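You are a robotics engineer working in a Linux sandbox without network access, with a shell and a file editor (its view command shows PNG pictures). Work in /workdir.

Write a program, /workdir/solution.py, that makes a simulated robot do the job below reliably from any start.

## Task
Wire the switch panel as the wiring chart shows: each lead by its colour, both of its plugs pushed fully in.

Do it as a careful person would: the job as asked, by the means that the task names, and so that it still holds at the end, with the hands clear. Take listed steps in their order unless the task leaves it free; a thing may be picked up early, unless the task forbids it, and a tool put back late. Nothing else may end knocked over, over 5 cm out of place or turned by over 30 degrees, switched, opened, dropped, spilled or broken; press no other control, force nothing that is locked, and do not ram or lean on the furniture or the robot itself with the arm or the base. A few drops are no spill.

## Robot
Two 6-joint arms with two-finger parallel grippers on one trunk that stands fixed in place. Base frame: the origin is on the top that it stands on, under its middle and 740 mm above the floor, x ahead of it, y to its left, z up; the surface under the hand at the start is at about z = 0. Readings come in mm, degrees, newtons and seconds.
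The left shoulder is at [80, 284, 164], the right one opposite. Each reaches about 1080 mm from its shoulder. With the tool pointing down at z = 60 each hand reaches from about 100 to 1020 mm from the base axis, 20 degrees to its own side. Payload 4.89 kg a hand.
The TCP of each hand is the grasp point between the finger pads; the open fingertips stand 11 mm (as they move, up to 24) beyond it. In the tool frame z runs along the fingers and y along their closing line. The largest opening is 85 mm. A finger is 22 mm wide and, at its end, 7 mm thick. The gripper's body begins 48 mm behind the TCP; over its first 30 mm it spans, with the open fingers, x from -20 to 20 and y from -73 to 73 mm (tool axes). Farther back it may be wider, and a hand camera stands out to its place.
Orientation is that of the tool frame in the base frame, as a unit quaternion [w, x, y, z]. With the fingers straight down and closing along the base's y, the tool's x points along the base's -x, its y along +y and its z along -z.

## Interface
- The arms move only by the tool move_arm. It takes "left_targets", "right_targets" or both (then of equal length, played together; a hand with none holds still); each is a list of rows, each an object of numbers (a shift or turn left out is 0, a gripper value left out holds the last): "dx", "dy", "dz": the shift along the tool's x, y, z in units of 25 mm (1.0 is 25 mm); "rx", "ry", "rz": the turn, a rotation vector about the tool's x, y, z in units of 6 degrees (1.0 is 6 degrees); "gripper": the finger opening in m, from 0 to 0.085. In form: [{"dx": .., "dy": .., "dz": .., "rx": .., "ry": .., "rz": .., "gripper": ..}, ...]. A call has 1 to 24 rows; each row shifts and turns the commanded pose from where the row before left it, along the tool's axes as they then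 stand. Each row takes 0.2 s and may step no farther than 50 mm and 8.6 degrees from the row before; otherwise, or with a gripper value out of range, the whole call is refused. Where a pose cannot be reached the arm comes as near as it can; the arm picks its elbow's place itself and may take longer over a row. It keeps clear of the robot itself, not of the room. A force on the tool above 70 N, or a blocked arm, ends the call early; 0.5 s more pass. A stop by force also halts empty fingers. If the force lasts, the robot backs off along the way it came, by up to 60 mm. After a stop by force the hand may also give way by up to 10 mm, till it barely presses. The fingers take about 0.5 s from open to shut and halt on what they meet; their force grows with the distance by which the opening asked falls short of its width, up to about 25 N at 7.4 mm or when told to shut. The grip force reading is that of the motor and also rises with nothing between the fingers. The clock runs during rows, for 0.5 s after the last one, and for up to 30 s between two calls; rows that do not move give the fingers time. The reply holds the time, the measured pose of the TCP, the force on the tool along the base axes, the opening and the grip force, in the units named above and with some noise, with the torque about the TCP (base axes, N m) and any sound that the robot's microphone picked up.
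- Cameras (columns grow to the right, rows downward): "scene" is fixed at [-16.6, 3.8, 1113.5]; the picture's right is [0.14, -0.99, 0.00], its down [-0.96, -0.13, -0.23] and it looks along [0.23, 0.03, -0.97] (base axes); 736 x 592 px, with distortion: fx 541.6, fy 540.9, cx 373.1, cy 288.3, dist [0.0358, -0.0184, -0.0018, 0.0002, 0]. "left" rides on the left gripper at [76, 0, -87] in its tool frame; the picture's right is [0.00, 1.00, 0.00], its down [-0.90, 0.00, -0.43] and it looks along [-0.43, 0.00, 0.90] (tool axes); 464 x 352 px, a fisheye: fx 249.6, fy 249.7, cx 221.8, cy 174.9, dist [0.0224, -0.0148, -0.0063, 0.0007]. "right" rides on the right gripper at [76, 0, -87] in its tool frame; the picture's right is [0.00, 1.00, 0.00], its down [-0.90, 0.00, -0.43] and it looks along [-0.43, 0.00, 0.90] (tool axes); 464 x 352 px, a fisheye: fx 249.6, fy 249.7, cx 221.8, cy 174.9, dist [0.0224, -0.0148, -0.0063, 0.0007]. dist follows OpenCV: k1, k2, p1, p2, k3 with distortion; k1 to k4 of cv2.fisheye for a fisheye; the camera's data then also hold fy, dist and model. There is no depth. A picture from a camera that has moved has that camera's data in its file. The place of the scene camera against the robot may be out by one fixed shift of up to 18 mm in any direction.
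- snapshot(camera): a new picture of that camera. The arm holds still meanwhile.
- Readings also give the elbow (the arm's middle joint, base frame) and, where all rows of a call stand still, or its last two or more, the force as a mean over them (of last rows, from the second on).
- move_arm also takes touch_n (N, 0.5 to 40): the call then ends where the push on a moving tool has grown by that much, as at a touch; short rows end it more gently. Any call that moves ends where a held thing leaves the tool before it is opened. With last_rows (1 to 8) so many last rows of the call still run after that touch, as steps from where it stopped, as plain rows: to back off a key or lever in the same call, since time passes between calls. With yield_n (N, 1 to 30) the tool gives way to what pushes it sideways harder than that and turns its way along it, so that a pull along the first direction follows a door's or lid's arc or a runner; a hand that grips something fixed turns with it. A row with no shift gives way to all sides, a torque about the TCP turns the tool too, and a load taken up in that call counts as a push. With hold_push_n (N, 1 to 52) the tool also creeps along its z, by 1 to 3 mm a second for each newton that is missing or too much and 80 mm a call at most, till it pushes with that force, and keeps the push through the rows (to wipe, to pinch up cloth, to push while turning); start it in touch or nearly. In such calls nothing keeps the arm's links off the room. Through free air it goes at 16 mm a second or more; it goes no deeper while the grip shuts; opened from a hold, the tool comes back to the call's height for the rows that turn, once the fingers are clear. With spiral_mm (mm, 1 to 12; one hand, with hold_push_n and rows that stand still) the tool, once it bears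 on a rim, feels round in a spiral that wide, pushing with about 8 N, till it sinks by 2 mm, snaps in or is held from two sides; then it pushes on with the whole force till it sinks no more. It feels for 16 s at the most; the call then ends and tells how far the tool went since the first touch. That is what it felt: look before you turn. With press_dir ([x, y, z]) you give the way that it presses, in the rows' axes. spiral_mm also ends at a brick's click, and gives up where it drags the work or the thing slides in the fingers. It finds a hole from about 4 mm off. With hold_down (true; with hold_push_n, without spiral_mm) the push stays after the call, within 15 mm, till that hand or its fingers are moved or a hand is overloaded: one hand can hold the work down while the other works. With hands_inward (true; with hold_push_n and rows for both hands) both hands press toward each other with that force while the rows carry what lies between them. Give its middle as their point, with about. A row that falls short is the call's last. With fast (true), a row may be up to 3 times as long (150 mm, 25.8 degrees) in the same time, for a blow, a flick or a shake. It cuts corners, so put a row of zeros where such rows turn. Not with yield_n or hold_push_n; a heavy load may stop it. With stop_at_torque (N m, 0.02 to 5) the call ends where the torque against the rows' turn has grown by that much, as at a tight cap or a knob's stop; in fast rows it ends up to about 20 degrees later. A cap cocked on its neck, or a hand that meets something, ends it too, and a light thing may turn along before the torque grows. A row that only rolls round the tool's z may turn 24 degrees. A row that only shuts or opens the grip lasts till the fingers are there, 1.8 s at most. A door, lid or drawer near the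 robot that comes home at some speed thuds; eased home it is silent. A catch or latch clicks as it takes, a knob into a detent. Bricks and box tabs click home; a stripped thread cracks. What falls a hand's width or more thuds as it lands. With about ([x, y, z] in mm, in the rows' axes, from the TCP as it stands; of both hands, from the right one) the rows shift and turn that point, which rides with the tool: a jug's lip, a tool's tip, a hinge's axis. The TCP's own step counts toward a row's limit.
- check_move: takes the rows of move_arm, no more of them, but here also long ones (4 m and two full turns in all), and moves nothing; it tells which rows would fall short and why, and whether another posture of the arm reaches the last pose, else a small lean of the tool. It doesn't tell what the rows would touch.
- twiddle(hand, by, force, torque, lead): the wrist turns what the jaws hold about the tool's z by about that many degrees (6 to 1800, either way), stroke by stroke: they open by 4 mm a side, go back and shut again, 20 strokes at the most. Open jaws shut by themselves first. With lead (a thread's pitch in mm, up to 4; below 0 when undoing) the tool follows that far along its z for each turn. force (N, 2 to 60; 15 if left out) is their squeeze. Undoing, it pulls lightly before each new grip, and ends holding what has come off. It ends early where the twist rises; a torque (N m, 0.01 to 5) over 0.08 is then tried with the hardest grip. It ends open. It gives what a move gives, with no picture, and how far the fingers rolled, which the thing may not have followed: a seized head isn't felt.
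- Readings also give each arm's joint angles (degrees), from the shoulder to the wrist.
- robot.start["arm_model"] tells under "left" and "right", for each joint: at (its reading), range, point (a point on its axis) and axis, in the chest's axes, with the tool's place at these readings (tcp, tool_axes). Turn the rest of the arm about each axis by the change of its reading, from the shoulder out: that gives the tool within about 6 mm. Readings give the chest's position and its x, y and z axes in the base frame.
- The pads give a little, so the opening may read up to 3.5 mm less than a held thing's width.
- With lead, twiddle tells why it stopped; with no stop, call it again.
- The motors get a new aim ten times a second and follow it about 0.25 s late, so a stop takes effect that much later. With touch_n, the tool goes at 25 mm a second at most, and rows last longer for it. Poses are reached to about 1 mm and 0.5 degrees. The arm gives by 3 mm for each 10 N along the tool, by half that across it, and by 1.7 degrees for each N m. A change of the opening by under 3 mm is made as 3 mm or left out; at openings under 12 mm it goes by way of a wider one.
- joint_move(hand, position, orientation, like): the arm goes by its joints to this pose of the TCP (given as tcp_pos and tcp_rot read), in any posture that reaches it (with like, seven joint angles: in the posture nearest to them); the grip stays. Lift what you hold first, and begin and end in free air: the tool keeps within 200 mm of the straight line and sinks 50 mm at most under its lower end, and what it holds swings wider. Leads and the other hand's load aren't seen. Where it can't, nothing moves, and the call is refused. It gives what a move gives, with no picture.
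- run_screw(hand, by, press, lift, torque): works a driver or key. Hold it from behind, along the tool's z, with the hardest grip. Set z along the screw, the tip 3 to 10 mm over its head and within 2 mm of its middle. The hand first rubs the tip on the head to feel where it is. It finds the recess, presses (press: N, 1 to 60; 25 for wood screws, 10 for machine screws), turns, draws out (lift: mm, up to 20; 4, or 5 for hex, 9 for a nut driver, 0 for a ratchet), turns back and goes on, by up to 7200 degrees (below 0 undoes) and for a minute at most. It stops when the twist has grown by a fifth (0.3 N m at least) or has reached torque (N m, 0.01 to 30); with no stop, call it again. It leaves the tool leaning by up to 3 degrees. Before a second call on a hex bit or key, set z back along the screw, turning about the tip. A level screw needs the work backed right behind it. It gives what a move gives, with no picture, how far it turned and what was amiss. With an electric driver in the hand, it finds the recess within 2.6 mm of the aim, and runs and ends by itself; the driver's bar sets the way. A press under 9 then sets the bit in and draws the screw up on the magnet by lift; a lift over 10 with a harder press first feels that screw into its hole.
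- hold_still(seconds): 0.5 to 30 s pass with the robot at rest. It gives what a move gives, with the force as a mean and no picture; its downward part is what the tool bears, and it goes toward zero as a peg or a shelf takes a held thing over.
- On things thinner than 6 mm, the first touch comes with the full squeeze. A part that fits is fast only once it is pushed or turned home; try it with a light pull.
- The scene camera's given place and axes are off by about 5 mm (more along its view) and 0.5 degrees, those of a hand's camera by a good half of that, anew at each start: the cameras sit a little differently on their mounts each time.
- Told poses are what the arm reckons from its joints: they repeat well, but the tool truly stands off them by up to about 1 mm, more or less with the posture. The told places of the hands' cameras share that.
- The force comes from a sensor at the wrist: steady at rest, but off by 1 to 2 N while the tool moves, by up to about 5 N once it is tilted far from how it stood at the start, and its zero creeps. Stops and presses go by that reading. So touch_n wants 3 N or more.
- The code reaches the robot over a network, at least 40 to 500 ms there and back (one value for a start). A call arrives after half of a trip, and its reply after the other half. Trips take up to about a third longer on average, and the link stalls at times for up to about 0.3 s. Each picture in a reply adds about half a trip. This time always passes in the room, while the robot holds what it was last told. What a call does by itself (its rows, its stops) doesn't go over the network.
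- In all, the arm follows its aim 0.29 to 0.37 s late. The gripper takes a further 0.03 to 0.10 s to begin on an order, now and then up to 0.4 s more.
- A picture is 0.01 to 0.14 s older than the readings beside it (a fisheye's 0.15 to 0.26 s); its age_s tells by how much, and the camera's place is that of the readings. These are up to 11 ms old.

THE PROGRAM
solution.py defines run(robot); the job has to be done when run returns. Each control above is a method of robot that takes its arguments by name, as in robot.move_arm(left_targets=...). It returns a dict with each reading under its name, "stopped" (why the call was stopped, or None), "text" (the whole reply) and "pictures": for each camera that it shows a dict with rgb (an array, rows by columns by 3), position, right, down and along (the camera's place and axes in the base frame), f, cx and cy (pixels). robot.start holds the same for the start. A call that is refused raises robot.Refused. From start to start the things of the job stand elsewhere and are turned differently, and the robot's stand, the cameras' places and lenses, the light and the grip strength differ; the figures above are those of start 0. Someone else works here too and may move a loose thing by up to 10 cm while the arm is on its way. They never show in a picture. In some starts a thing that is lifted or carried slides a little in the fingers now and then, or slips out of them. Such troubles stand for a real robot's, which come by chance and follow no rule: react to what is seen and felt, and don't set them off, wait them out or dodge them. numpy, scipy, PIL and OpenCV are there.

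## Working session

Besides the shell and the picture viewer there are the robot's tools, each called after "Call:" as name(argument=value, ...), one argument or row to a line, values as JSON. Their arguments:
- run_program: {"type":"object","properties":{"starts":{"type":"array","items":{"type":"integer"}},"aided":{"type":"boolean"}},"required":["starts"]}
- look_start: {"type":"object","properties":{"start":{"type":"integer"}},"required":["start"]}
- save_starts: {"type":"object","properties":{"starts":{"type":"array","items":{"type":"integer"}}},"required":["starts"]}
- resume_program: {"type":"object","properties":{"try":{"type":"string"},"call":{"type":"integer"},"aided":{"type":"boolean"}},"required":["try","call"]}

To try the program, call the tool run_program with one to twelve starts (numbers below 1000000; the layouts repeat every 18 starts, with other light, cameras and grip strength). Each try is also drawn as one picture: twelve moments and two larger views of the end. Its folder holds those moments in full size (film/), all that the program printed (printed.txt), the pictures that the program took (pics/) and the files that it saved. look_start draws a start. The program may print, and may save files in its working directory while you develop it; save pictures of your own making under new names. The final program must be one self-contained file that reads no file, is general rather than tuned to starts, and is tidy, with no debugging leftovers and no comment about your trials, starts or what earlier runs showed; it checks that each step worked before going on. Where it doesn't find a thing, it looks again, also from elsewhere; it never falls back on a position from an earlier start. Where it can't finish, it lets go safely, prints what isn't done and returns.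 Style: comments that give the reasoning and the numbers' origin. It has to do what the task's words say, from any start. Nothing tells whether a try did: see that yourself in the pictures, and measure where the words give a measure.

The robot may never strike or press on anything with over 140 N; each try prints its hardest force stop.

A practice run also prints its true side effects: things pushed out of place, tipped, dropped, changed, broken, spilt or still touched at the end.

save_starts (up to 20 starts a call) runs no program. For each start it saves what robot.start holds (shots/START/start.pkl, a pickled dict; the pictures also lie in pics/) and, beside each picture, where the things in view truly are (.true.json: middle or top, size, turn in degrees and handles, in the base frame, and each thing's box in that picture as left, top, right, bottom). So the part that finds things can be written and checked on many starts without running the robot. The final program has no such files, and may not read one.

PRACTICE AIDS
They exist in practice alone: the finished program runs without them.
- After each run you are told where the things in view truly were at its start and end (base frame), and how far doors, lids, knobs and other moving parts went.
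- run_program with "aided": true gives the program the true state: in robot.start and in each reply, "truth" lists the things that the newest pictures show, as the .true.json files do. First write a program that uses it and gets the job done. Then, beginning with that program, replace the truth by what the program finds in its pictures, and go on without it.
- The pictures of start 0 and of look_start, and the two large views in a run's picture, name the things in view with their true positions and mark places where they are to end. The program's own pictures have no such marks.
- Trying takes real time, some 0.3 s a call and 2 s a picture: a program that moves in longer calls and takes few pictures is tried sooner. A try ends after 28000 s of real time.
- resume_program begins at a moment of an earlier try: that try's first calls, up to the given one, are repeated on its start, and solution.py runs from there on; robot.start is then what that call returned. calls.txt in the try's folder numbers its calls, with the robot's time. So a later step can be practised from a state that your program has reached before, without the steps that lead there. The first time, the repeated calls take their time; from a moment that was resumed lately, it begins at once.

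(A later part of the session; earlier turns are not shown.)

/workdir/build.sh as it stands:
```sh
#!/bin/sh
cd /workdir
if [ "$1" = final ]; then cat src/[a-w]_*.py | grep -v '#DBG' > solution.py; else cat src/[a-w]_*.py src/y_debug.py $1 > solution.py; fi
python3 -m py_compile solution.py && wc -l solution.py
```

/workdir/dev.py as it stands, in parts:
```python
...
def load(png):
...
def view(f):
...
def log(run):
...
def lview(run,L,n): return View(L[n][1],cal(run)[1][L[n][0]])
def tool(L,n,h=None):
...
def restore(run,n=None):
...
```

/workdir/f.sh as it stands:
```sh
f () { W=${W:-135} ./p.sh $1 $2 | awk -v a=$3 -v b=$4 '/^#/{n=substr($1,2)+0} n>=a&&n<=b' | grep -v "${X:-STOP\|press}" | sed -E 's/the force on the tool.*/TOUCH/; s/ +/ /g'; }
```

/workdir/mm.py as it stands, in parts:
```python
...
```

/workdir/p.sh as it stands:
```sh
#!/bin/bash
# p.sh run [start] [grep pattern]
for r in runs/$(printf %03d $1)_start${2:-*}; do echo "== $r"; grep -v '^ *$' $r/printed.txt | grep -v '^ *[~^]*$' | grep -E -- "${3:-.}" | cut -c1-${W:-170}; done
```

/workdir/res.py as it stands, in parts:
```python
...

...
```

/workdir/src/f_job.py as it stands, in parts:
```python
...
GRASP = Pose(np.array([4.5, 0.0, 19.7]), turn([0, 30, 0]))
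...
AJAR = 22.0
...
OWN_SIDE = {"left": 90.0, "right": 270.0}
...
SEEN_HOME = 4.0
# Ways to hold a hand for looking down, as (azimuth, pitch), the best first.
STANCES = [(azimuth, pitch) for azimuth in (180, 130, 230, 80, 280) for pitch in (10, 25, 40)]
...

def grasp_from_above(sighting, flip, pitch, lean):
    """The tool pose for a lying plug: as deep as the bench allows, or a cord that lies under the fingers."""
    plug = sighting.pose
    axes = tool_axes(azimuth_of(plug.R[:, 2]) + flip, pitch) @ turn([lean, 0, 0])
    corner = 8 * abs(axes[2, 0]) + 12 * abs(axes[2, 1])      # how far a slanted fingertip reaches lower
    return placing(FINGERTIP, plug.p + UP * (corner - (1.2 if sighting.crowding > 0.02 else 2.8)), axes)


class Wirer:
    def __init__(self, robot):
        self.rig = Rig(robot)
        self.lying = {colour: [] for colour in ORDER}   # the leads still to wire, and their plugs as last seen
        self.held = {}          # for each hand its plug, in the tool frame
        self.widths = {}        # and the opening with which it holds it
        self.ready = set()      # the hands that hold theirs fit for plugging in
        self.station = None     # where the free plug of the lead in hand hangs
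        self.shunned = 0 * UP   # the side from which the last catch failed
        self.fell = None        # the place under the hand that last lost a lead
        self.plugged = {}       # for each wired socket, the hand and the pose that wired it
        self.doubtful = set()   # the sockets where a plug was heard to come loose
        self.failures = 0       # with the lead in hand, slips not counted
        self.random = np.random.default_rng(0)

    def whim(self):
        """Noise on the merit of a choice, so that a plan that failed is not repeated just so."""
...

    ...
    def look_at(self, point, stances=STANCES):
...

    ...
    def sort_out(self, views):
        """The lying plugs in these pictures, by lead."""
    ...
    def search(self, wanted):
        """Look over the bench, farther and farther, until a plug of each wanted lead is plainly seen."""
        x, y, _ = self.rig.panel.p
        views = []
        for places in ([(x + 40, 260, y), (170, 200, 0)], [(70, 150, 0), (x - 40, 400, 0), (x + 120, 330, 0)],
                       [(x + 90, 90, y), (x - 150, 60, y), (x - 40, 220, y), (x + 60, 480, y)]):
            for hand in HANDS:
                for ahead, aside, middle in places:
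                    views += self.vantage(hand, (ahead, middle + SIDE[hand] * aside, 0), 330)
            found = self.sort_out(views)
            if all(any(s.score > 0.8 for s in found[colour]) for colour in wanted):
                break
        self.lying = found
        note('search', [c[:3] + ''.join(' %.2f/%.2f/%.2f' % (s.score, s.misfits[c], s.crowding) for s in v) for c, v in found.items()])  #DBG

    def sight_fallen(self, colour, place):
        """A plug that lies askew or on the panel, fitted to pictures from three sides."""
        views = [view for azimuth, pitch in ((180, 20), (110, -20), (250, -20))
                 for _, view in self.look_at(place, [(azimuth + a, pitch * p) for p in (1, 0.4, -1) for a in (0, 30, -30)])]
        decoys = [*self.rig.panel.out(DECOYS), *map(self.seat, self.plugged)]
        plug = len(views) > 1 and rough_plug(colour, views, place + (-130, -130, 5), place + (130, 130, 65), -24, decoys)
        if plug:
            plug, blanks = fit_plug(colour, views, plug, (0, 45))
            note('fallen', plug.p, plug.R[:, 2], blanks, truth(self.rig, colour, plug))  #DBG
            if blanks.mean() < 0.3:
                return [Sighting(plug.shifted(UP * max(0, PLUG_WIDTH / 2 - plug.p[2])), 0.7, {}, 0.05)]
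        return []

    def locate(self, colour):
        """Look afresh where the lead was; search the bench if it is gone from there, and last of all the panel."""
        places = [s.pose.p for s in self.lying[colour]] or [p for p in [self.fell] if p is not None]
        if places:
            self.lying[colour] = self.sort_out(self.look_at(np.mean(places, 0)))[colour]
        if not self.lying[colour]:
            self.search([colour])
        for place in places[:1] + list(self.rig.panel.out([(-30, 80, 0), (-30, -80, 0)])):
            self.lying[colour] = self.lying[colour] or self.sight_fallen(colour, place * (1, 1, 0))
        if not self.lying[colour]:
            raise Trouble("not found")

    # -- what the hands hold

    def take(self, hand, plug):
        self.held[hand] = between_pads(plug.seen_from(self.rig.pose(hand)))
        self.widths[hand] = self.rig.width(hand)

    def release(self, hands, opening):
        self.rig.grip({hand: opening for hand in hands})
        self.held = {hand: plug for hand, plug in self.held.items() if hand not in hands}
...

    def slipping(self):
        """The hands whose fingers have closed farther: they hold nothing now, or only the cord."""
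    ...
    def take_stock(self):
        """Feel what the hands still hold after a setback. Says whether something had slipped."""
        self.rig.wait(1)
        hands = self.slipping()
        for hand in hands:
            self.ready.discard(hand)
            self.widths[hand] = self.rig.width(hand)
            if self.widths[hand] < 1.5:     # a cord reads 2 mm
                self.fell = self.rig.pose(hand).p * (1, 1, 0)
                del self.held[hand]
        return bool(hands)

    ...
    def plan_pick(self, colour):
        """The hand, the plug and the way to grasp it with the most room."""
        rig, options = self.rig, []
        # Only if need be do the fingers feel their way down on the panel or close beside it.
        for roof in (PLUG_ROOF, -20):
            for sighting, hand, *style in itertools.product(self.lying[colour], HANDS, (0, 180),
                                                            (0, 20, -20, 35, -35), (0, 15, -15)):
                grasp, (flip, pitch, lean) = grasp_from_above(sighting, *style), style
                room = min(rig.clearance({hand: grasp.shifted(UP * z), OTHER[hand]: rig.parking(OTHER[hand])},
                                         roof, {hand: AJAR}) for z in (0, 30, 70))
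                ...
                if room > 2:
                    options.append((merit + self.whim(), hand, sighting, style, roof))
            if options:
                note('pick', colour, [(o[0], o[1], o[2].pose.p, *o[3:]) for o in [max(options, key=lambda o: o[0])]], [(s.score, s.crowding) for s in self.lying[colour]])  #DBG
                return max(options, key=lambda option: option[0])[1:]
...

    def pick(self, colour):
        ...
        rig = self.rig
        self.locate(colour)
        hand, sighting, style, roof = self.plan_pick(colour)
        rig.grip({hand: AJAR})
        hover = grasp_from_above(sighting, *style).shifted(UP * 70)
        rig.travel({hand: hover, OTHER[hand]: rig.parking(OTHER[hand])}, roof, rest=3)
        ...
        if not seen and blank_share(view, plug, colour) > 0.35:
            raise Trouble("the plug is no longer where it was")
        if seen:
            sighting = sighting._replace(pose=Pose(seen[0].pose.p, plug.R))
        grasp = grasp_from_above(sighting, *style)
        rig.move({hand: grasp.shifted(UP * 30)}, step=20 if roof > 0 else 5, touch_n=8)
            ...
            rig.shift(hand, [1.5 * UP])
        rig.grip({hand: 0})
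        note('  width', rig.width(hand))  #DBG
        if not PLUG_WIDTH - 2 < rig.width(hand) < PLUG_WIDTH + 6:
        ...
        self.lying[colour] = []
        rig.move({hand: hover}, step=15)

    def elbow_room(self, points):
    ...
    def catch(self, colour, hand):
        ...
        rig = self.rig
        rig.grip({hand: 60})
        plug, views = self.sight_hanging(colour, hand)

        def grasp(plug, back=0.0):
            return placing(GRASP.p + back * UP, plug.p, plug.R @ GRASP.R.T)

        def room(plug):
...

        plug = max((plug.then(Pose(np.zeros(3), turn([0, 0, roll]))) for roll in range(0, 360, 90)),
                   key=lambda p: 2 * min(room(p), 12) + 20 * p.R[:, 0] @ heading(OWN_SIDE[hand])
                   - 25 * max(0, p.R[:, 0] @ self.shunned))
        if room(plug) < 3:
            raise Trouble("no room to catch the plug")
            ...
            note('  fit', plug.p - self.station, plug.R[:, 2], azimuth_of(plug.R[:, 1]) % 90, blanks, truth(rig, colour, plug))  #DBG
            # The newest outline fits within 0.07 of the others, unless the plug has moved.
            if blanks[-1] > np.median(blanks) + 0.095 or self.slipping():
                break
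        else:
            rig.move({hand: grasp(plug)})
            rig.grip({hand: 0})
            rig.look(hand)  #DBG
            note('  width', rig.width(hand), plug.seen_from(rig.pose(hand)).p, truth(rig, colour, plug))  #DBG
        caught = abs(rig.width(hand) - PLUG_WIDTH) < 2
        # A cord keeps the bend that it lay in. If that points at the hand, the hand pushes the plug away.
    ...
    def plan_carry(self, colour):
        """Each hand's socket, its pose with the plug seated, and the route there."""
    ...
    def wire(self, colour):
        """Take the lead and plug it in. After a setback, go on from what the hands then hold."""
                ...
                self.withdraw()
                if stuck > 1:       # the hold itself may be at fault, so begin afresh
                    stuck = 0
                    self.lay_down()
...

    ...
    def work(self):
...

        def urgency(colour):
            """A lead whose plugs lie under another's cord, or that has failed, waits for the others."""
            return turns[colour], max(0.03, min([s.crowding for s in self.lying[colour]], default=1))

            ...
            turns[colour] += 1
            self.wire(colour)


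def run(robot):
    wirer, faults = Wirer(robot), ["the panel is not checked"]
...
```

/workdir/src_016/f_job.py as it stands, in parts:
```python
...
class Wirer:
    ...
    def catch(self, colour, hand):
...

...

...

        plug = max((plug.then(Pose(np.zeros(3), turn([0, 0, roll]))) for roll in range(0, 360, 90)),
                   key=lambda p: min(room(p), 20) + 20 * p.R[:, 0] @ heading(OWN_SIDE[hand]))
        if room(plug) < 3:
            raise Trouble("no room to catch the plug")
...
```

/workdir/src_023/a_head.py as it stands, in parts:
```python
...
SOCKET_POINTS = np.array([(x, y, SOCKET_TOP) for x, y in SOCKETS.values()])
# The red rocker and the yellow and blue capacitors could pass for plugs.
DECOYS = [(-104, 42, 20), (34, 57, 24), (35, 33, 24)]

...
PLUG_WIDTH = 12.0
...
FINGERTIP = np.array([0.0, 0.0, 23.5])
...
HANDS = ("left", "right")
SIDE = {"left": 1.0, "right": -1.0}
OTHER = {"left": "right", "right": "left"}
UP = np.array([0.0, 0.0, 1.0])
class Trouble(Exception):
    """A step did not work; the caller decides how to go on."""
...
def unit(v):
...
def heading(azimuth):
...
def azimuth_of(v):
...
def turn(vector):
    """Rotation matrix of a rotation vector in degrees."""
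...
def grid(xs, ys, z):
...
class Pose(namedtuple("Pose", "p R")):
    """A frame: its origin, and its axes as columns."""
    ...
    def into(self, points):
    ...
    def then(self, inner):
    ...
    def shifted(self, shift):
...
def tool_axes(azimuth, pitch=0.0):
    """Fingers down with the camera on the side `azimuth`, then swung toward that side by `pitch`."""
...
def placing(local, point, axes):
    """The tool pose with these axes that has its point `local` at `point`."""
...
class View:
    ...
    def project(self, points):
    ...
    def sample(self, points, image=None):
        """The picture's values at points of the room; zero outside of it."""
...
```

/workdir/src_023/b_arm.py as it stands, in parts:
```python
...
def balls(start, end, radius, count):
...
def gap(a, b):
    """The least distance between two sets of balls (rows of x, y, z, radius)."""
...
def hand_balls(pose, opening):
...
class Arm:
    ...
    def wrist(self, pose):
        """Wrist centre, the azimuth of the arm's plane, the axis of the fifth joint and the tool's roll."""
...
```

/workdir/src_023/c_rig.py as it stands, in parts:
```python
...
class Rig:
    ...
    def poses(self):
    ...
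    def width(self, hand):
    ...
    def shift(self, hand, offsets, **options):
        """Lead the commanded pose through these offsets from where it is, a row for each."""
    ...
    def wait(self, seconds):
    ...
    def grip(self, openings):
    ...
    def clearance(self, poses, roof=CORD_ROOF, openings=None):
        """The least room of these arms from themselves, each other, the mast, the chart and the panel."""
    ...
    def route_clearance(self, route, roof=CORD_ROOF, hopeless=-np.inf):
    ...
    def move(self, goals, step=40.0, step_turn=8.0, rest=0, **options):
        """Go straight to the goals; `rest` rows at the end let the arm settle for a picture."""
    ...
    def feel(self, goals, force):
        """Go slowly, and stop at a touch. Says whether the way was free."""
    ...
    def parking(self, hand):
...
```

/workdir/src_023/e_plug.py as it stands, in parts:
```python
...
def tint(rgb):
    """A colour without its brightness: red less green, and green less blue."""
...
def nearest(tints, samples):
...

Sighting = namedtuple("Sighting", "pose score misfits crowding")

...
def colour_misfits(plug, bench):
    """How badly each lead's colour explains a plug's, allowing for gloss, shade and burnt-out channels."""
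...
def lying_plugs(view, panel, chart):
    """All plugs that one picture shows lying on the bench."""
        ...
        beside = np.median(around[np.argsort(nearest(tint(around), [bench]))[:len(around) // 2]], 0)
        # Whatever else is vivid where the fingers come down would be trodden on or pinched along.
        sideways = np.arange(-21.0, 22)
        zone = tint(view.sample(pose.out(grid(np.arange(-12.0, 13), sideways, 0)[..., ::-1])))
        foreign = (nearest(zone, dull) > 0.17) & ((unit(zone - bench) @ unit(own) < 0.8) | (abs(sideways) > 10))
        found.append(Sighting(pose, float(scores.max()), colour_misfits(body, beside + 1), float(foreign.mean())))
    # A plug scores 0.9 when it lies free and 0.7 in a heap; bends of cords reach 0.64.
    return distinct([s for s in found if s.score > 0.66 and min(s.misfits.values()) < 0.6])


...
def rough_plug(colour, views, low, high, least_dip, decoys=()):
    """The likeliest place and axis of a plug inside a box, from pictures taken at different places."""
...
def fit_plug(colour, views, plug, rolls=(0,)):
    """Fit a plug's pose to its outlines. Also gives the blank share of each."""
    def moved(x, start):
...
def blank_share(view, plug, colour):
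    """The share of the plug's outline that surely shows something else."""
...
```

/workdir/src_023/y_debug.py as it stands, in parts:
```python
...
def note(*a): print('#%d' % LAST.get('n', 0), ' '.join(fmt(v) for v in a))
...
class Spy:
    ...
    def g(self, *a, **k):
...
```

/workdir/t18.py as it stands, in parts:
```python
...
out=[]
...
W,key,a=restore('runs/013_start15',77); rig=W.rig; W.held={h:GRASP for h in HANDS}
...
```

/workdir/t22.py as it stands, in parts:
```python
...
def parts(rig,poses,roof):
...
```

```bash
cd /workdir; python3 - <<'E'
from dev import *
from functools import lru_cache
LL=lru_cache(2)(log); X=[]
for run,ns,colour,p,mv,b in pickle.load(open('close.pkl','rb')):
    p=Pose(*p); v=lview(run,LL(run),ns[-1]); y=tool(LL(run),ns[-1]).R[:,1]
    X.append((mv,min(blank_share(v,p.shifted(d*y),colour) for d in range(-5,6))-np.median(b[:-1])))
X=np.array(X); bad=X[:,0]>6; print(X[bad].T,np.sort(X[~bad,1])[-6:])
E
python3 - <<'E'
s=open('/workdir/src/e_plug.py').read()
old=s[s.index("        # Whatever else is vivid"):s.index("    # A plug scores 0.9")]
new='''        # Whatever else is vivid where the fingers come down would be trodden on or pinched along.
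        lengthwise, sideways = np.arange(-52.0, 53), np.arange(-21.0, 22)
        zone = tint(view.sample(pose.out(grid(lengthwise, sideways, 0)[..., ::-1])))
        foreign = (nearest(zone, dull) > 0.17) & ((unit(zone - bench) @ unit(own) < 0.8) | (abs(sideways) > 10))
        crowding = {ahead: float(foreign[abs(lengthwise - ahead) <= 12].mean()) for ahead in LANDINGS}
        found.append(Sighting(pose, float(scores.max()), colour_misfits(body, beside + 1), crowding))
'''
s=s.replace(old,new).replace('''Sighting = namedtuple(''','''# Where along a lying plug the fingers (22 mm wide) may come down; at 40 they are past its pin.
LANDINGS = (0, 12, 25, 40, -25, -40)
Sighting = namedtuple(''')
open('/workdir/src/e_plug.py','w').write(s)

s=open('/workdir/src/f_job.py').read()
def rep(a,b):
    global s
    assert a in s,a
    s=s.replace(a,b)
rep('''def grasp_from_above(sighting, flip, pitch, lean):''','''def grasp_from_above(sighting, ahead, flip, pitch, lean):''')
rep('''    return placing(FINGERTIP, plug.p + UP * (corner - (1.2 if sighting.crowding > 0.02 else 2.8)), axes)
''','''    depth = 1.2 if sighting.crowding[0] > 0.02 else 2.8
    return placing(FINGERTIP, plug.p + ahead * heading(azimuth_of(plug.R[:, 2])) + (corner - depth) * UP, axes)
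''')
rep("0.7, {}, 0.05)]","0.7, {}, dict.fromkeys(LANDINGS, 0.05))]")
old=s[s.index("            for sighting, hand, *style in"):s.index("            if options:\n")]
rep(old,'''            for sighting, hand, ahead, *style in itertools.product(self.lying[colour], HANDS, LANDINGS, (0, 180),
                                                                   (0, 20, -20, 35, -35), (0, 15, -15)):
                if ahead and sighting.crowding[0] < 0.02 and not self.failures:
                    continue
                landing, grasp = (grasp_from_above(sighting, at, *style) for at in (ahead, 0))
                room = min(rig.clearance({hand: pose, OTHER[hand]: rig.parking(OTHER[hand])}, roof, {hand: AJAR})
                           for pose in (landing.shifted(70 * UP), landing, grasp))
                merit = (min(room, 20) - np.abs(style) @ (0.03, 0.3, 0.9) - 300 * sighting.crowding[ahead] - 0.4 * abs(ahead)
                         + 100 * min(0, sighting.score - 0.85) + 0.02 * SIDE[hand] * sighting.pose.p[1]
                         - 30 * sum(np.linalg.norm(landing.out(FINGERTIP) - spot) < 10 for spot in self.blocked))
                if room > 2:
                    options.append((merit + self.whim(), hand, sighting, ahead, style, roof))
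''')
rep("[(s.score, s.crowding) for s in","[(s.score, s.crowding[0]) for s in")
rep("(s.score, s.misfits[c], s.crowding)","(s.score, s.misfits[c], s.crowding[0])")
rep("min([s.crowding for s","min([s.crowding[0] for s")
rep("hand, sighting, style, roof = self.plan_pick","hand, sighting, ahead, style, roof = self.plan_pick")
rep("hover = grasp_from_above(sighting, *style)","hover = grasp_from_above(sighting, ahead, *style)")
old=s[s.index("        grasp = grasp_from_above(sighting, *style)"):s.index("        rig.grip({hand: 0})\n        note('  width', rig.width(hand))")]
rep(old,'''        landing, grasp = (grasp_from_above(sighting, at, *style) for at in (ahead, np.clip(ahead, -2, 6)))
        rig.move({hand: landing.shifted(UP * 30)}, step=20 if roof > 0 else 5, touch_n=8)
        if not rig.feel({hand: landing}, 6):
            if rig.pose(hand).p[2] > landing.p[2] + 4:
                self.blocked.append(landing.out(FINGERTIP))
                raise Trouble("something lies under the fingers")
            rig.shift(hand, [1.5 * UP])
        if ahead:       # sliding in along the plug pushes its neighbours aside
            rig.feel({hand: rig.pose(hand).shifted(grasp.p - landing.p)}, 6)
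''')
rep('''        rig.move({hand: hover}, step=15)
''','''        rig.move({hand: hover}, step=15)
''')
rep('''        self.shunned = 0 * UP   # the side from which the last catch failed
''','''        self.blocked = []       # the spots where the fingers could not come down
        self.missed = False     # whether the last catch failed
''')
rep('''        self.failures = 0
        for _ in range(14):''','''        self.failures, self.blocked = 0, []
        for _ in range(14):''')
rep('''        def grasp(plug, back=0.0):
            return placing(GRASP.p + back * UP, plug.p, plug.R @ GRASP.R.T)
''','''        # A cord keeps the bend that it lay in, up to 20 mm deep. If that points at the
        # hand, the hand pushes the plug away; 7 degrees more slant clear it.
        slant = GRASP.R @ turn([0, 7 * self.missed, 0])

        def grasp(plug, back=0.0):
            return placing(GRASP.p + back * UP, plug.p, plug.R @ slant.T)
''')
rep('''                   key=lambda p: 2 * min(room(p), 12) + 20 * p.R[:, 0] @ heading(OWN_SIDE[hand])
                   - 25 * max(0, p.R[:, 0] @ self.shunned))
''','''                   key=lambda p: min(room(p), 20) + 20 * p.R[:, 0] @ heading(OWN_SIDE[hand]))
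''')
rep('''            # The newest outline fits within 0.07 of the others, unless the plug has moved.
            if blanks[-1] > np.median(blanks) + 0.095 or self.slipping():
''','''            # The newest outline fits within 0.07 of the others, unless the plug has moved.
            # Toward a finger it may: the closing fingers centre it.
            newest = min(blank_share(views[-1], plug.shifted(aside * plug.R[:, 1]), colour) for aside in range(-5, 6))
            if newest > np.median(blanks[:-1]) + 0.09 or self.slipping():
''')
old=s[s.index("        caught = abs("):s.index("            rig.grip({hand: 60})\n            rig.move({hand: grasp(plug, 60)}")]
rep(old,'''        self.missed = abs(rig.width(hand) - PLUG_WIDTH) > 2
        if self.missed:
''')
rep('''            if self.widths[hand] < 1.5:     # a cord reads 2 mm
                self.fell = self.rig.pose(hand).p * (1, 1, 0)
                del self.held[hand]
''','''            # A cord reads 2 mm. It is only kept if no other hand holds the lead, or it might be pulled taut.
            if self.widths[hand] < (1.5 if len(self.held) == 1 else PLUG_WIDTH - 2):
                self.fell = self.rig.pose(hand).p * (1, 1, 0)
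                self.release([hand], AJAR)
''')
rep('''                if stuck > 1:       # the hold itself may be at fault, so begin afresh
''','''                # After two setbacks the hold itself may be at fault, and a hold on the cord is no use.
                if stuck > 1 or any(self.widths[hand] < PLUG_WIDTH - 2 for hand in self.held):
''')
open('/workdir/src/f_job.py','w').write(s)
E
cat t18.py; python3 res.py 24:27 491 <<'E'
W.lying = {'yellow': [s._replace(crowding=dict.fromkeys(LANDINGS, 0.)) for s in W.lying['yellow']]}
W.missed = True
W.wire('yellow')
E
```

```text
[[17.03 12.41 10.05 17.97 23.85 10.77  7.35]
 [ 0.2   0.14  0.08  0.23  0.1   0.11  0.1 ]] [0.07 0.07 0.07 0.08 0.11 0.13]
from dev import *
import dev
out=[]
dev.note=lambda *a: out.append('%s %s o%d r%d'%(a[2][0][:1]+a[2][0][-2:],np.round(a[3]).astype(int),a[4],a[5]))
W,key,a=restore('runs/013_start15',77); rig=W.rig; W.held={h:GRASP for h in HANDS}
rel=rig.chart.seen_from(rig.panel)
for px,py,cx in ((241,-30,170),(241,-80,130),(241,20,130),(291,-30,130),(341,-30,130),(341,20,130),(341,-80,130)):
  for side in (1,-1):
    rig.panel=Pose(np.array([px,py,0.]),np.eye(3)); rig.chart=rig.panel.then(Pose(np.array([cx,0,0.]),rel.R)); W.station=np.array([px+(79 if px<300 else 59),py+255*side,140.])
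    for h,p in W.abreast().items(): setpose(rig,h,p)
    t=time.time(); out.clear()
    for c in ORDER:
        try: W.plan_carry(c)
        except Trouble as e: out.append('FAIL')
    print(px,py,side,round(rig.clearance(rig.poses())),' | '.join(out),round(time.time()-t,1))
1592 solution.py
mark (491, 'wire')
```

Call:
resume_program(
  try="024_start27",
  call=491,
  aided=true,
)

```text
start 27: the program ran to its end; ended at 1261 s after 80 calls; force stops 0; side effects: none; picture: runs/025_start27/film.png
truly, at the start (base frame, mm): brown lead middle [258.0, 299.0, 3.0]; brown plug middle [190.0, 247.0, 6.0], turned -127.0 degrees; brown plug middle [225.0, 220.0, 6.0], turned -129.0 degrees; red lead middle [233.0, -337.0, 3.0]; red plug middle [174.0, -275.0, 6.0], turned -61.0 degrees; red plug middle [212.0, -254.0, 6.0], turned -59.0 degrees; blue lead middle [308.0, 300.0, 6.0]; blue plug middle [275.0, 218.0, 6.0], turned -100.0 degrees; blue plug middle [319.0, 218.0, 6.0], turned 72.0 degrees; orange lead middle [336.0, -396.0, 3.0]; orange plug middle [283.0, -328.0, 6.0], turned -73.0 degrees; orange plug middle [324.0, -311.0, 6.0], turned -69.0 degrees; yellow lead middle [366.0, 277.0, 4.0]; yellow plug middle [381.0, 192.0, 6.0], turned -25.0 degrees; yellow plug middle [420.0, 211.0, 6.0], turned -21.0 degrees; purple lead middle [463.0, -395.0, 3.0]
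truly, at the end (base frame, mm): brown lead middle [254.0, 87.0, 72.0]; brown plug middle [263.0, 31.0, 41.0], turned -139.0 degrees; brown plug middle [303.0, 82.0, 41.0], turned 71.0 degrees; red lead middle [303.0, -52.0, 59.0]; red plug middle [263.0, -7.0, 41.0], turned -32.0 degrees; red plug middle [341.0, -11.0, 41.0], turned 178.0 degrees; blue lead middle [309.0, -4.0, 65.0]; blue plug middle [341.0, -87.0, 41.0], turned -46.0 degrees; blue plug middle [341.0, 82.0, 41.0], turned 90.0 degrees; orange lead middle [288.0, -18.0, 65.0]; orange plug middle [341.0, -49.0, 41.0], turned -174.0 degrees; orange plug middle [263.0, -67.0, 41.0], turned 6.0 degrees; yellow lead middle [268.0, -137.0, 115.0]; yellow plug middle [263.0, -105.0, 41.0], turned -19.0 degrees; yellow plug middle [313.0, -144.0, 41.0], turned 116.0 degrees; purple lead middle [369.0, -59.0, 91.0]
```

```bash
cd /workdir; ./p.sh 25 | grep -v "fit\|press\|STOP" | cut -c1-130
```

```text
== runs/025_start27
#493 pick yellow ((14.01 left [384.6 198.2 6.0] 12 (0 0 0) 66.00)) ((0.83 0.11) (0.80 0.09))
#500   width 12.10
#501 station (39.77 [440.0 260.0 140.0])
#513 catch right ([10.0 2.5 5.0] [0.10 -0.03 -0.99])
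#521   width 12.10 [4.6 0.2 20.5] TRUE d=[0.17 -0.53 -0.28] tilt 4 yaw 108.0
#521 hand_over (71.31)
#534 catch left ([0.0 0.0 5.0] [-0.04 0.09 -0.99])
#542   width 12.10 [3.8 0.5 19.2] TRUE d=[0.2 -0.3 -2.5] tilt 2 yaw -70.0
#542 carry 24.50 (CUT-OUT 2 MOTOR A) (161.24 -63.76) 30 27.68
#548 plug_in left CUT-OUT 2 161.24 TRUE d=[0.3 0.1 -2.3] tilt 1 yaw -19.0
#550     start [-0.4 0.1 8.9] [-1.7 2.3 5.6]
#556   in True TRUE d=[0.10 0.33 0.00] tilt 0 yaw -19.0
#557 plug_in right MOTOR A -63.76 TRUE d=[0.10 -0.63 -0.23] tilt 1 yaw 116.0
#559     start [0.3 -0.1 8.6] [-1.4 0.2 5.1]
#565   in True TRUE d=[-0.05 0.13 0.00] tilt 0 yaw 116.0
end at 1259.5 
```

```bash
cd /workdir; python3 - <<'E'
s=open('/workdir/src/f_job.py').read()
old=s[s.index("            # Toward a finger it may"):s.index("                break\n        else:\n            rig.move({hand: grasp(plug)})")]
s=s.replace(old,"            if blanks[-1] > np.median(blanks) + 0.09 or self.slipping():\n")
s=s.replace('''        self.ready.discard(hand)
        raise Trouble(f"the plug did not go''','''        self.ready.discard(hand)
        self.missed = True      # most likely it does not sit in the fingers where it should
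        raise Trouble(f"the plug did not go''')
open('/workdir/src/f_job.py','w').write(s)
E
./p.sh 24 26 'carry'; cat > drop.txt <<'E'
W.lying = {c: [s._replace(crowding=dict.fromkeys(LANDINGS, 0.)) for s in v] for c, v in W.lying.items()}
sockets, seated, route = W.plan_carry(args[0])
for leg in route[:2]: rig.move(leg, step=25, step_turn=6)
rig.grip({h: 30 for h in HANDS}); rig.wait(2); rig.grip({h: 0 for h in HANDS})
W.wire(args[0])
note('left', list(W.lying))
E
python3 res.py 24:26 $(./p.sh 24 26 carry | tail -1 | sed -E 's/#([0-9]+).*/\1/') < drop.txt
```

```text
== runs/024_start26
#74 carry 23.00 (SWITCH 2 BOARD L) (-166.22 -1.22) 30 8.02
#153 carry 24.50 (BOARD M1 CUT-OUT 1) (6.74 -173.26) 30 26.01
#231 carry 24.50 (MAINS N BOARD N) (90.25 -44.75) 30 37.45
#308 carry 24.50 (BOARD M2 MOTOR B) (46.92 -88.08) 30 37.37
#387 carry 23.00 (MAINS L SWITCH 1) (71.19 -138.81) 30 31.58
#465 carry 24.50 (CUT-OUT 2 MOTOR A) (161.27 -63.73) 30 26.45
1594 solution.py
mark (465, 'plan_carry')
```

Call:
resume_program(
  try="024_start26",
  call=465,
  aided=true,
)

```text
start 26: the program ran to its end; ended at 1226 s after 203 calls; force stops 0; side effects: none; picture: runs/026_start26/film.png
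truly, at the start (base frame, mm): brown lead middle [150.0, 216.0, 3.0]; brown plug middle [108.0, 141.0, 6.0], turned -101.0 degrees; brown plug middle [151.0, 130.0, 6.0], turned -109.0 degrees; red lead middle [195.0, -341.0, 3.0]; red plug middle [204.0, -255.0, 6.0], turned -111.0 degrees; red plug middle [245.0, -271.0, 6.0], turned -109.0 degrees; blue lead middle [296.0, 257.0, 3.0]; blue plug middle [286.0, 172.0, 6.0], turned -80.0 degrees; blue plug middle [329.0, 178.0, 6.0], turned -85.0 degrees; orange lead middle [305.0, -359.0, 3.0]; orange plug middle [285.0, -276.0, 6.0], turned -97.0 degrees; orange plug middle [329.0, -277.0, 6.0], turned -93.0 degrees; yellow lead middle [486.0, 243.0, 3.0]; yellow plug middle [467.0, 160.0, 6.0], turned -90.0 degrees; yellow plug middle [511.0, 161.0, 6.0], turned -94.0 degrees; purple lead middle [427.0, -326.0, 3.0]
truly, at the end (base frame, mm): brown lead middle [320.0, 37.0, 97.0]; brown plug middle [303.0, 82.0, 41.0], turned 71.0 degrees; brown plug middle [263.0, 31.0, 41.0], turned -139.0 degrees; red lead middle [305.0, -50.0, 57.0]; red plug middle [263.0, -7.0, 41.0], turned 11.0 degrees; red plug middle [341.0, -11.0, 41.0], turned 179.0 degrees; blue lead middle [308.0, -5.0, 77.0]; blue plug middle [341.0, -87.0, 41.0], turned -45.0 degrees; blue plug middle [341.0, 82.0, 41.0], turned 90.0 degrees; orange lead middle [287.0, -20.0, 80.0]; orange plug middle [341.0, -49.0, 41.0], turned -175.0 degrees; orange plug middle [263.0, -67.0, 41.0], turned 7.0 degrees; yellow lead middle [217.0, -168.0, 27.0]; yellow plug middle [268.0, -147.0, 20.0], turned 68.0 degrees; yellow plug middle [265.0, -99.0, 38.0], turned 132.0 degrees; purple lead middle [368.0, -58.0, 92.0]
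```

```bash
cd /workdir; ./p.sh 26 | grep -v " fit\|press\|STOP\|start \|plug_in" | cut -c1-150; python3 res.py 24:26 308 < drop.txt
```

```text
== runs/026_start26
#465 carry 24.50 (CUT-OUT 2 MOTOR A) (161.27 -63.73) 30 26.45
#468       heard: thud, thud
yellow lead: a plug slipped out of the fingers
#511 search (yel 0.72/0.09/0.00 0.70/0.10/0.00)
#511 pick yellow ((10.38 right [205.8 -176.2 6.0] 0 (0 0 0) -20)) ((0.72 0.00) (0.70 0.00))
yellow lead: the plug is no longer where it was
#554 search (yel 0.70/0.09/0.00 0.71/0.11/0.00)
#554 pick yellow ((12.05 right [215.7 -151.8 6.0] 0 (0 0 0) -20)) ((0.70 0.00) (0.71 0.00))
yellow lead: the plug is no longer where it was
#597 search (yel 0.80/0.20/0.00 0.71/0.08/0.00)
#597 pick yellow ((10.57 right [226.5 -237.5 6.0] 0 (0 0 -15) 66.00)) ((0.80 0.00) (0.71 0.00))
yellow lead: the plug is no longer where it was
#604 pick yellow ((22.02 right [215.9 -167.7 6.0] 0 (0 0 0) -20)) ((0.75 0.00))
yellow lead: something lies under the fingers
#650 search (yel 0.80/0.20/0.00 0.71/0.06/0.00)
#650 pick yellow ((18.32 right [226.8 -238.0 6.0] 0 (0 0 -15) 66.00)) ((0.80 0.00) (0.71 0.00))
yellow lead: the plug is no longer where it was
#657 pick yellow ((23.23 right [216.3 -166.7 6.0] 12 (0 20 0) -20)) ((0.79 0.00))
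yellow lead: something lies under the fingers
#668 left (yellow)
end at 1226.3 
1594 solution.py
mark (308, 'plan_carry')
```

Call:
resume_program(
  try="024_start26",
  call=308,
  aided=true,
)

```text
start 26: the program ran to its end; ended at 710 s after 86 calls; force stops 0; side effects: none; picture: runs/027_start26/film.png
truly, at the start (base frame, mm): brown lead middle [150.0, 216.0, 3.0]; brown plug middle [108.0, 141.0, 6.0], turned -101.0 degrees; brown plug middle [151.0, 130.0, 6.0], turned -109.0 degrees; red lead middle [195.0, -341.0, 3.0]; red plug middle [204.0, -255.0, 6.0], turned -111.0 degrees; red plug middle [245.0, -271.0, 6.0], turned -109.0 degrees; blue lead middle [296.0, 257.0, 3.0]; blue plug middle [286.0, 172.0, 6.0], turned -80.0 degrees; blue plug middle [329.0, 178.0, 6.0], turned -85.0 degrees; orange lead middle [305.0, -359.0, 3.0]; orange plug middle [285.0, -276.0, 6.0], turned -97.0 degrees; orange plug middle [329.0, -277.0, 6.0], turned -93.0 degrees; yellow lead middle [486.0, 243.0, 3.0]; yellow plug middle [467.0, 160.0, 6.0], turned -90.0 degrees; yellow plug middle [511.0, 161.0, 6.0], turned -94.0 degrees; purple lead middle [427.0, -326.0, 3.0]
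truly, at the end (base frame, mm): brown lead middle [150.0, 216.0, 3.0]; brown plug middle [108.0, 141.0, 6.0], turned -101.0 degrees; brown plug middle [151.0, 130.0, 6.0], turned -109.0 degrees; red lead middle [304.0, -52.0, 77.0]; red plug middle [263.0, -7.0, 41.0], turned 13.0 degrees; red plug middle [341.0, -11.0, 41.0], turned 178.0 degrees; blue lead middle [308.0, -3.0, 80.0]; blue plug middle [341.0, -87.0, 41.0], turned -45.0 degrees; blue plug middle [341.0, 82.0, 41.0], turned 90.0 degrees; orange lead middle [288.0, -18.0, 78.0]; orange plug middle [341.0, -49.0, 41.0], turned -174.0 degrees; orange plug middle [263.0, -67.0, 41.0], turned 6.0 degrees; yellow plug middle [467.0, 160.0, 6.0], turned -90.0 degrees; yellow plug middle [511.0, 161.0, 6.0], turned -94.0 degrees; purple lead middle [372.0, -58.0, 78.0]; purple plug middle [351.0, -144.0, 41.0], turned 92.0 degrees
```

```bash
cd /workdir; ./p.sh 27 | grep -v " fit\|press\|STOP\|start \|plug_in" | cut -c1-150
```

```text
== runs/027_start26
#308 carry 24.50 (BOARD M2 MOTOR B) (46.92 -88.08) 30 37.37
#311       heard: thud, thud
purple lead: a plug slipped out of the fingers
#318 pick purple ((2.50 right [364.0 -211.4 6.0] 0 (0 -20 0) 66.00)) ((0.96 0.00))
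#324   width 12.00
#325 station (35.89 [400.0 -320.0 140.0])
#337 catch left ([2.5 12.5 22.5] [0.03 -0.10 -0.99])
#345   width 12.00 [4.7 -0.7 19.2] 
#345 hand_over (57.43)
#358 catch right ([7.5 10.0 -2.5] [0.10 0.00 -0.99])
#366   width 12.00 [4.0 -0.0 19.5] 
#366 carry 24.50 (BOARD M2 MOTOR B) (46.92 -88.08) 30 37.50
#380   in True 
#388   in True 
#394 left (brown yellow)
end at 710.0 
```

```bash
cd /workdir; cp runs/024_start26/cal.pkl runs/026_start26/; python3 - <<'E'
from dev import *
run='runs/026_start26'; L=log(run); W,k,a=restore(run); rig=W.rig; ims=[]
for n in sorted(L):
    v=lview(run,L,n); S=[s for s in lying_plugs(v,rig.panel,rig.chart)]
    if S and len(ims)<6 and (n>590 or len(ims)<2):
        im=cv2.resize(v.rgb,None,fx=2,fy=2)
        for s in S:
            u=(v.project(s.pose.p)*2).astype(int); cv2.circle(im,tuple(u),22,(0,255,0),1)
        im=cv2.copyMakeBorder(im,110,110,110,110,0)[u[1]:u[1]+220,u[0]:u[0]+220].copy(); cv2.putText(im,'%d %.2f'%(n,s.score),(2,14),0,.5,(0,255,0)); ims.append(im)
cv2.imwrite('v/a.png',np.hstack(ims)[...,::-1])
E
```

```text
(no output)
```

View /workdir/v/a.png

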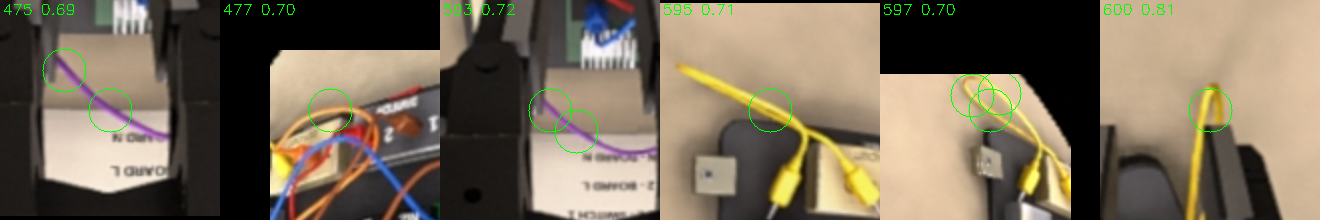

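```bash
cd /workdir; python3 - <<'E'
s=open('/workdir/src/f_job.py').read()
def rep(a,b):
    global s
    assert a in s,a
    s=s.replace(a,b)
old=s[s.index("    def locate(self, colour):"):s.index("    # -- what the hands hold")]
rep(old,'''    def sightings(self, colour):
        """What ever wider looks show of a lead: where it was, that place closely, the bench, the panel."""
        places = [s.pose.p for s in self.lying[colour]] if self.fell is None else [self.fell]
        if places:
            yield self.sort_out(self.look_at(np.mean(places, 0)))[colour]
            yield self.sight_fallen(colour, places[0] * (1, 1, 0))
        self.search([colour])
        yield self.lying[colour]
        for place in self.rig.panel.out([(-30, 80, 0), (-30, -80, 0)]):
            yield self.sight_fallen(colour, place)

    def locate(self, colour):
        """Look afresh for the lead's plugs. The more has gone wrong, the surer a sighting has to be."""
        needed = np.interp(self.failures + (self.fell is not None), (0, 1, 2, 3), (0, PLAIN, PLAIN, 1))
        seen = []
        for more in self.sightings(colour):
            seen = seen + more
            if any(sighting.score > needed for sighting in seen):
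                break
        self.lying[colour] = seen
        if not seen:
            raise Trouble("not found")

''')
rep("any(s.score > 0.8 for s in found[colour])","any(s.score > PLAIN for s in found[colour])")
rep("0.7, {}, dict.fromkeys(LANDINGS, 0.05))]","0.85, {}, dict.fromkeys(LANDINGS, 0.025))]")
rep("*map(self.seat, self.plugged)]","*map(self.seat, self.plugged), *self.blocked]")
rep('''            raise Trouble("the plug is no longer where it was")''','''            self.blocked.append(plug.p)
            raise Trouble("no plug lies where one was seen")''')
rep("# the spots where the fingers could not come down","# the spots where a pick of the lead in hand came to nothing")
rep('''            self.wire(colour)

''','''            self.wire(colour)
            self.fell = None

''')
rep('''                if room > 2:
                    options.append((merit + self.whim(), hand, sighting, ahead''','''                if room > 2 and np.linalg.norm((rig.panel.into(landing.out(FINGERTIP)) - ROCKER) * (1, 1, 2)) > 24:
                    options.append((merit + self.whim(), hand, sighting, ahead''')
rep('''# Ways to hold a hand''','''# A lying plug that scores more is surely one; a doubled cord can reach 0.81.
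PLAIN = 0.83
# Ways to hold a hand''')
open('/workdir/src/f_job.py','w').write(s)
s=open('/workdir/src/a_head.py').read()
rep('''# The red rocker and the yellow and blue capacitors could pass for plugs.
DECOYS = [(-104, 42, 20), ''','''# The switch's red rocker must not be pressed. It and the yellow and blue capacitors could pass for plugs.
ROCKER = (-104, 42, 20)
DECOYS = [ROCKER, ''')
open('/workdir/src/a_head.py','w').write(s)
E
python3 res.py 24:26 465 < drop.txt
```

```text
1610 solution.py
mark (465, 'plan_carry')
```

Call:
resume_program(
  try="024_start26",
  call=465,
  aided=true,
)

```text
start 26: the program ran to its end; ended at 1206 s after 175 calls; force stops 0; side effects: none; picture: runs/028_start26/film.png
truly, at the start (base frame, mm): brown lead middle [150.0, 216.0, 3.0]; brown plug middle [108.0, 141.0, 6.0], turned -101.0 degrees; brown plug middle [151.0, 130.0, 6.0], turned -109.0 degrees; red lead middle [195.0, -341.0, 3.0]; red plug middle [204.0, -255.0, 6.0], turned -111.0 degrees; red plug middle [245.0, -271.0, 6.0], turned -109.0 degrees; blue lead middle [296.0, 257.0, 3.0]; blue plug middle [286.0, 172.0, 6.0], turned -80.0 degrees; blue plug middle [329.0, 178.0, 6.0], turned -85.0 degrees; orange lead middle [305.0, -359.0, 3.0]; orange plug middle [285.0, -276.0, 6.0], turned -97.0 degrees; orange plug middle [329.0, -277.0, 6.0], turned -93.0 degrees; yellow lead middle [486.0, 243.0, 3.0]; yellow plug middle [467.0, 160.0, 6.0], turned -90.0 degrees; yellow plug middle [511.0, 161.0, 6.0], turned -94.0 degrees; purple lead middle [427.0, -326.0, 3.0]
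truly, at the end (base frame, mm): brown lead middle [320.0, 37.0, 97.0]; brown plug middle [303.0, 82.0, 41.0], turned 71.0 degrees; brown plug middle [263.0, 31.0, 41.0], turned -139.0 degrees; red lead middle [305.0, -51.0, 59.0]; red plug middle [263.0, -7.0, 41.0], turned 11.0 degrees; red plug middle [341.0, -11.0, 41.0], turned 179.0 degrees; blue lead middle [308.0, -5.0, 77.0]; blue plug middle [341.0, -87.0, 41.0], turned -45.0 degrees; blue plug middle [341.0, 82.0, 41.0], turned 90.0 degrees; orange lead middle [287.0, -20.0, 80.0]; orange plug middle [341.0, -49.0, 41.0], turned -175.0 degrees; orange plug middle [263.0, -67.0, 41.0], turned 7.0 degrees; yellow lead middle [311.0, -110.0, 73.0]; yellow plug middle [263.0, -105.0, 41.0], turned 86.0 degrees; yellow plug middle [313.0, -144.0, 41.0], turned -49.0 degrees; purple lead middle [373.0, -54.0, 73.0]
```

```bash
cd /workdir; ./p.sh 28 | grep -v " fit\|press\|STOP\|start \|plug_in" | cut -c1-150; python3 - <<'E'
import pickle
print([k for k in pickle.load(open('runs/024_start26/marks.pkl','rb')) if k[0]>470])
E
```

```text
== runs/028_start26
#465 carry 24.50 (CUT-OUT 2 MOTOR A) (161.27 -63.73) 30 26.45
#468       heard: thud, thud
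yellow lead: a plug slipped out of the fingers
#482 fallen [274.5 -100.5 36.4] [0.76 0.64 0.04] [0.00 0.02 0.02] TRUE d=[0.7 1.8 1.5] tilt 90 yaw 131.0
#482 pick yellow ((10.49 left [274.5 -100.5 36.4] 0 (0 0 0) -20)) ((0.85 0.03))
#488   width 12.00
#489 station (28.50 [400.0 -285.0 140.0])
#500 catch right ([2.5 0.0 15.0] [0.40 0.29 -0.87])
yellow lead: the plug was not caught by its faces
#507 station (36.70 [400.0 -285.0 140.0])
#517 catch right ([2.5 2.5 12.5] [0.46 0.20 -0.87])
yellow lead: the plug was not caught by its faces
#524 station (66.43 [400.0 -285.0 140.0])
#542 fallen [355.5 -253.8 4.4] [-0.18 0.98 -0.08] [0.02 0.06 0.03] TRUE d=[-1.3 3.8 1.7] tilt 90 yaw -166.0
#550 search (yel 0.97/0.10/0.00 0.97/0.13/0.00)
#557 fallen [376.2 25.5 23.8] [0.24 0.31 -0.92] [0.31 0.11 0.30] TRUE d=[-22.5 -274.8 -16.9] tilt 90 yaw -166.0
#564 fallen [374.9 27.6 28.8] [-0.00 -0.94 0.34] [0.03 0.16 0.03] TRUE d=[-20.9 -275.7 -23.1] tilt 90 yaw -166.0
#564 pick yellow ((30.57 right [355.1 -253.5 6.0] 0 (0 0 0) 66.00)) ((0.97 0.00) (0.97 0.00) (0.85 0.03) (0.97 0.00) (0.97 0.00) (0.85 0.03) (0.85 0.0
#570   width 12.00
#571 station (42.49 [400.0 -320.0 140.0])
#583 catch left ([22.5 -5.0 17.5] [-0.49 -0.10 -0.87])
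#591   width 12.50 [4.5 -0.1 19.5] TRUE d=[-0.3 0.3 -1.2] tilt 30 yaw 49.0
#591 hand_over (72.75)
#604 catch right ([-15.0 12.5 10.0] [0.31 0.00 -0.95])
#612   width 12.00 [4.2 0.0 19.8] TRUE d=[-0.36 0.65 -0.33] tilt 16 yaw -72.0
#612 carry 25.28 (CUT-OUT 2 MOTOR A) (176.27 -48.73) 30 13.75
#626   in True TRUE d=[-0.91 0.34 0.00] tilt 1 yaw 86.0
#634   in True TRUE d=[-1.1 0.1 0.0] tilt 2 yaw -49.0
#640 left ()
end at 1205.9 
[(478, 'plug_in'), (486, 'let_go'), (492, 'mend')]
```

```bash
cd /workdir; . ./f.sh; W=160 f 28 26 500 524 | grep fit; cp runs/024_start26/cal.pkl runs/028_start26/; python3 mm.py 6 1.0 28:26:496,498,503,505,520,522 c=110,90,340,352
```

```text
#500 fit [3.0 0.6 15.1] [0.46 0.34 -0.82] 16.03 [0.13 0.06 0.03] TRUE d=[0.50 0.11 0.72] tilt 33 yaw -162.0
#504 fit [3.0 0.6 15.1] [0.46 0.34 -0.82] 15.97 [0.13 0.06 0.03 1.00] TRUE d=[57.5 -52.9 32.7] tilt 32 yaw 111.0
#517 fit [1.9 0.8 13.8] [0.51 0.25 -0.82] 6.75 [0.13 0.04 0.06] TRUE d=[0.62 0.93 0.02] tilt 32 yaw -172.0
#521 fit [1.9 0.8 13.8] [0.51 0.25 -0.82] 6.82 [0.14 0.04 0.07 1.00] TRUE d=[63.6 -57.1 39.0] tilt 32 yaw 102.0
```

View /workdir/v/a.png

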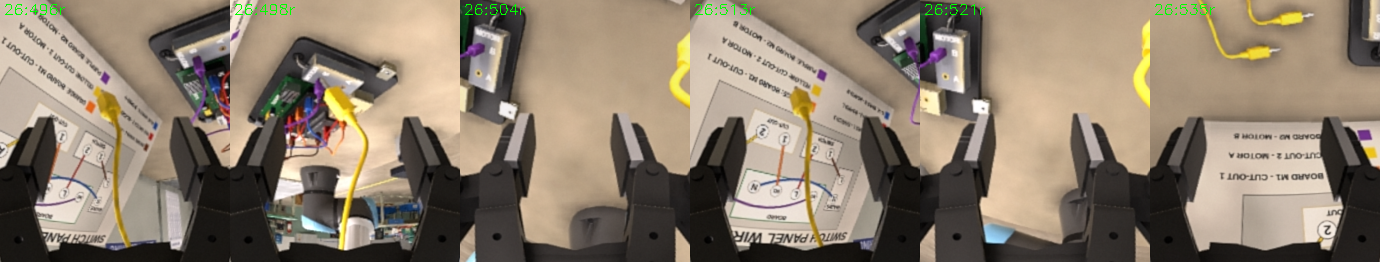

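```bash
cd /workdir; cat > t28.py <<'E'
from dev import *
exec(open('t22.py').read().split('for n in')[0])
run='runs/028_start26'; L=log(run); W,k,a=restore(run,500); rig=W.rig; rig.state=dict(L[500][2]); hand='right'
V=[lview(run,L,n) for n in (496,498,500)]; p=rough_plug('yellow',V,W.station-45,W.station+45,24); plug,_=fit_plug('yellow',V,p,(0,30,60))
def grasp(plug,back=0): return placing(GRASP.p+back*UP,plug.p,plug.R@GRASP.R.T)
def info(plug):
  for roll in range(0,360,90):
    p=plug.then(Pose(np.zeros(3),turn([0,0,roll]))); g=grasp(p); b=p.out(-35*UP)
    yield (roll,'lean %.0f az %.0f'%(np.degrees(np.arccos(-g.R[2,2])),azimuth_of(-g.R[:,2])%360),'pref %.1f'%(p.R[:,0]@heading(270)),round(rig.route_clearance([{hand:grasp(p,40)},{hand:g}],66)),round(gap(hand_balls(g,40)[12:],balls(b,b+200*UP,2,20))),parts(rig,{**rig.poses(),hand:g},66)[1],'roll %.0f'%rig.arms[hand].wrist(g)[3])
for i in info(plug): print(*i)
rng=np.random.default_rng(0)
for tilt in (0,10,20,30,40):
    ok=[]
    for _ in range(40):
        R=turn(tilt*heading(rng.uniform(0,360)))@tool_axes(rng.uniform(0,90)); ok.append(any(i[3]>3 and i[4]>-5 for i in info(Pose(plug.p,R))))
    print(tilt,np.mean(ok))
E
python3 t28.py; cat runs/02[34]_*/printed.txt | grep -E ' width .*tilt' | sed -E 's/.*tilt ([0-9]+).*/\1/' | sort -n | awk '{a[NR]=$1} END{print NR,a[int(NR*.5)],a[int(NR*.9)],a[int(NR*.97)],a[NR]}'
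```

```text
0 lean 63 az 203 pref 0.1 -1000 32 rreach roll 55
90 lean 34 az 162 pref -0.9 46 5 each roll -93
180 lean 14 az 277 pref -0.1 47 -23 each roll -153
270 lean 53 az 251 pref 0.9 -1000 25 rown roll 164
0 1.0
10 0.975
20 0.9
30 0.775
40 0.75
160 4 8 20 90
```

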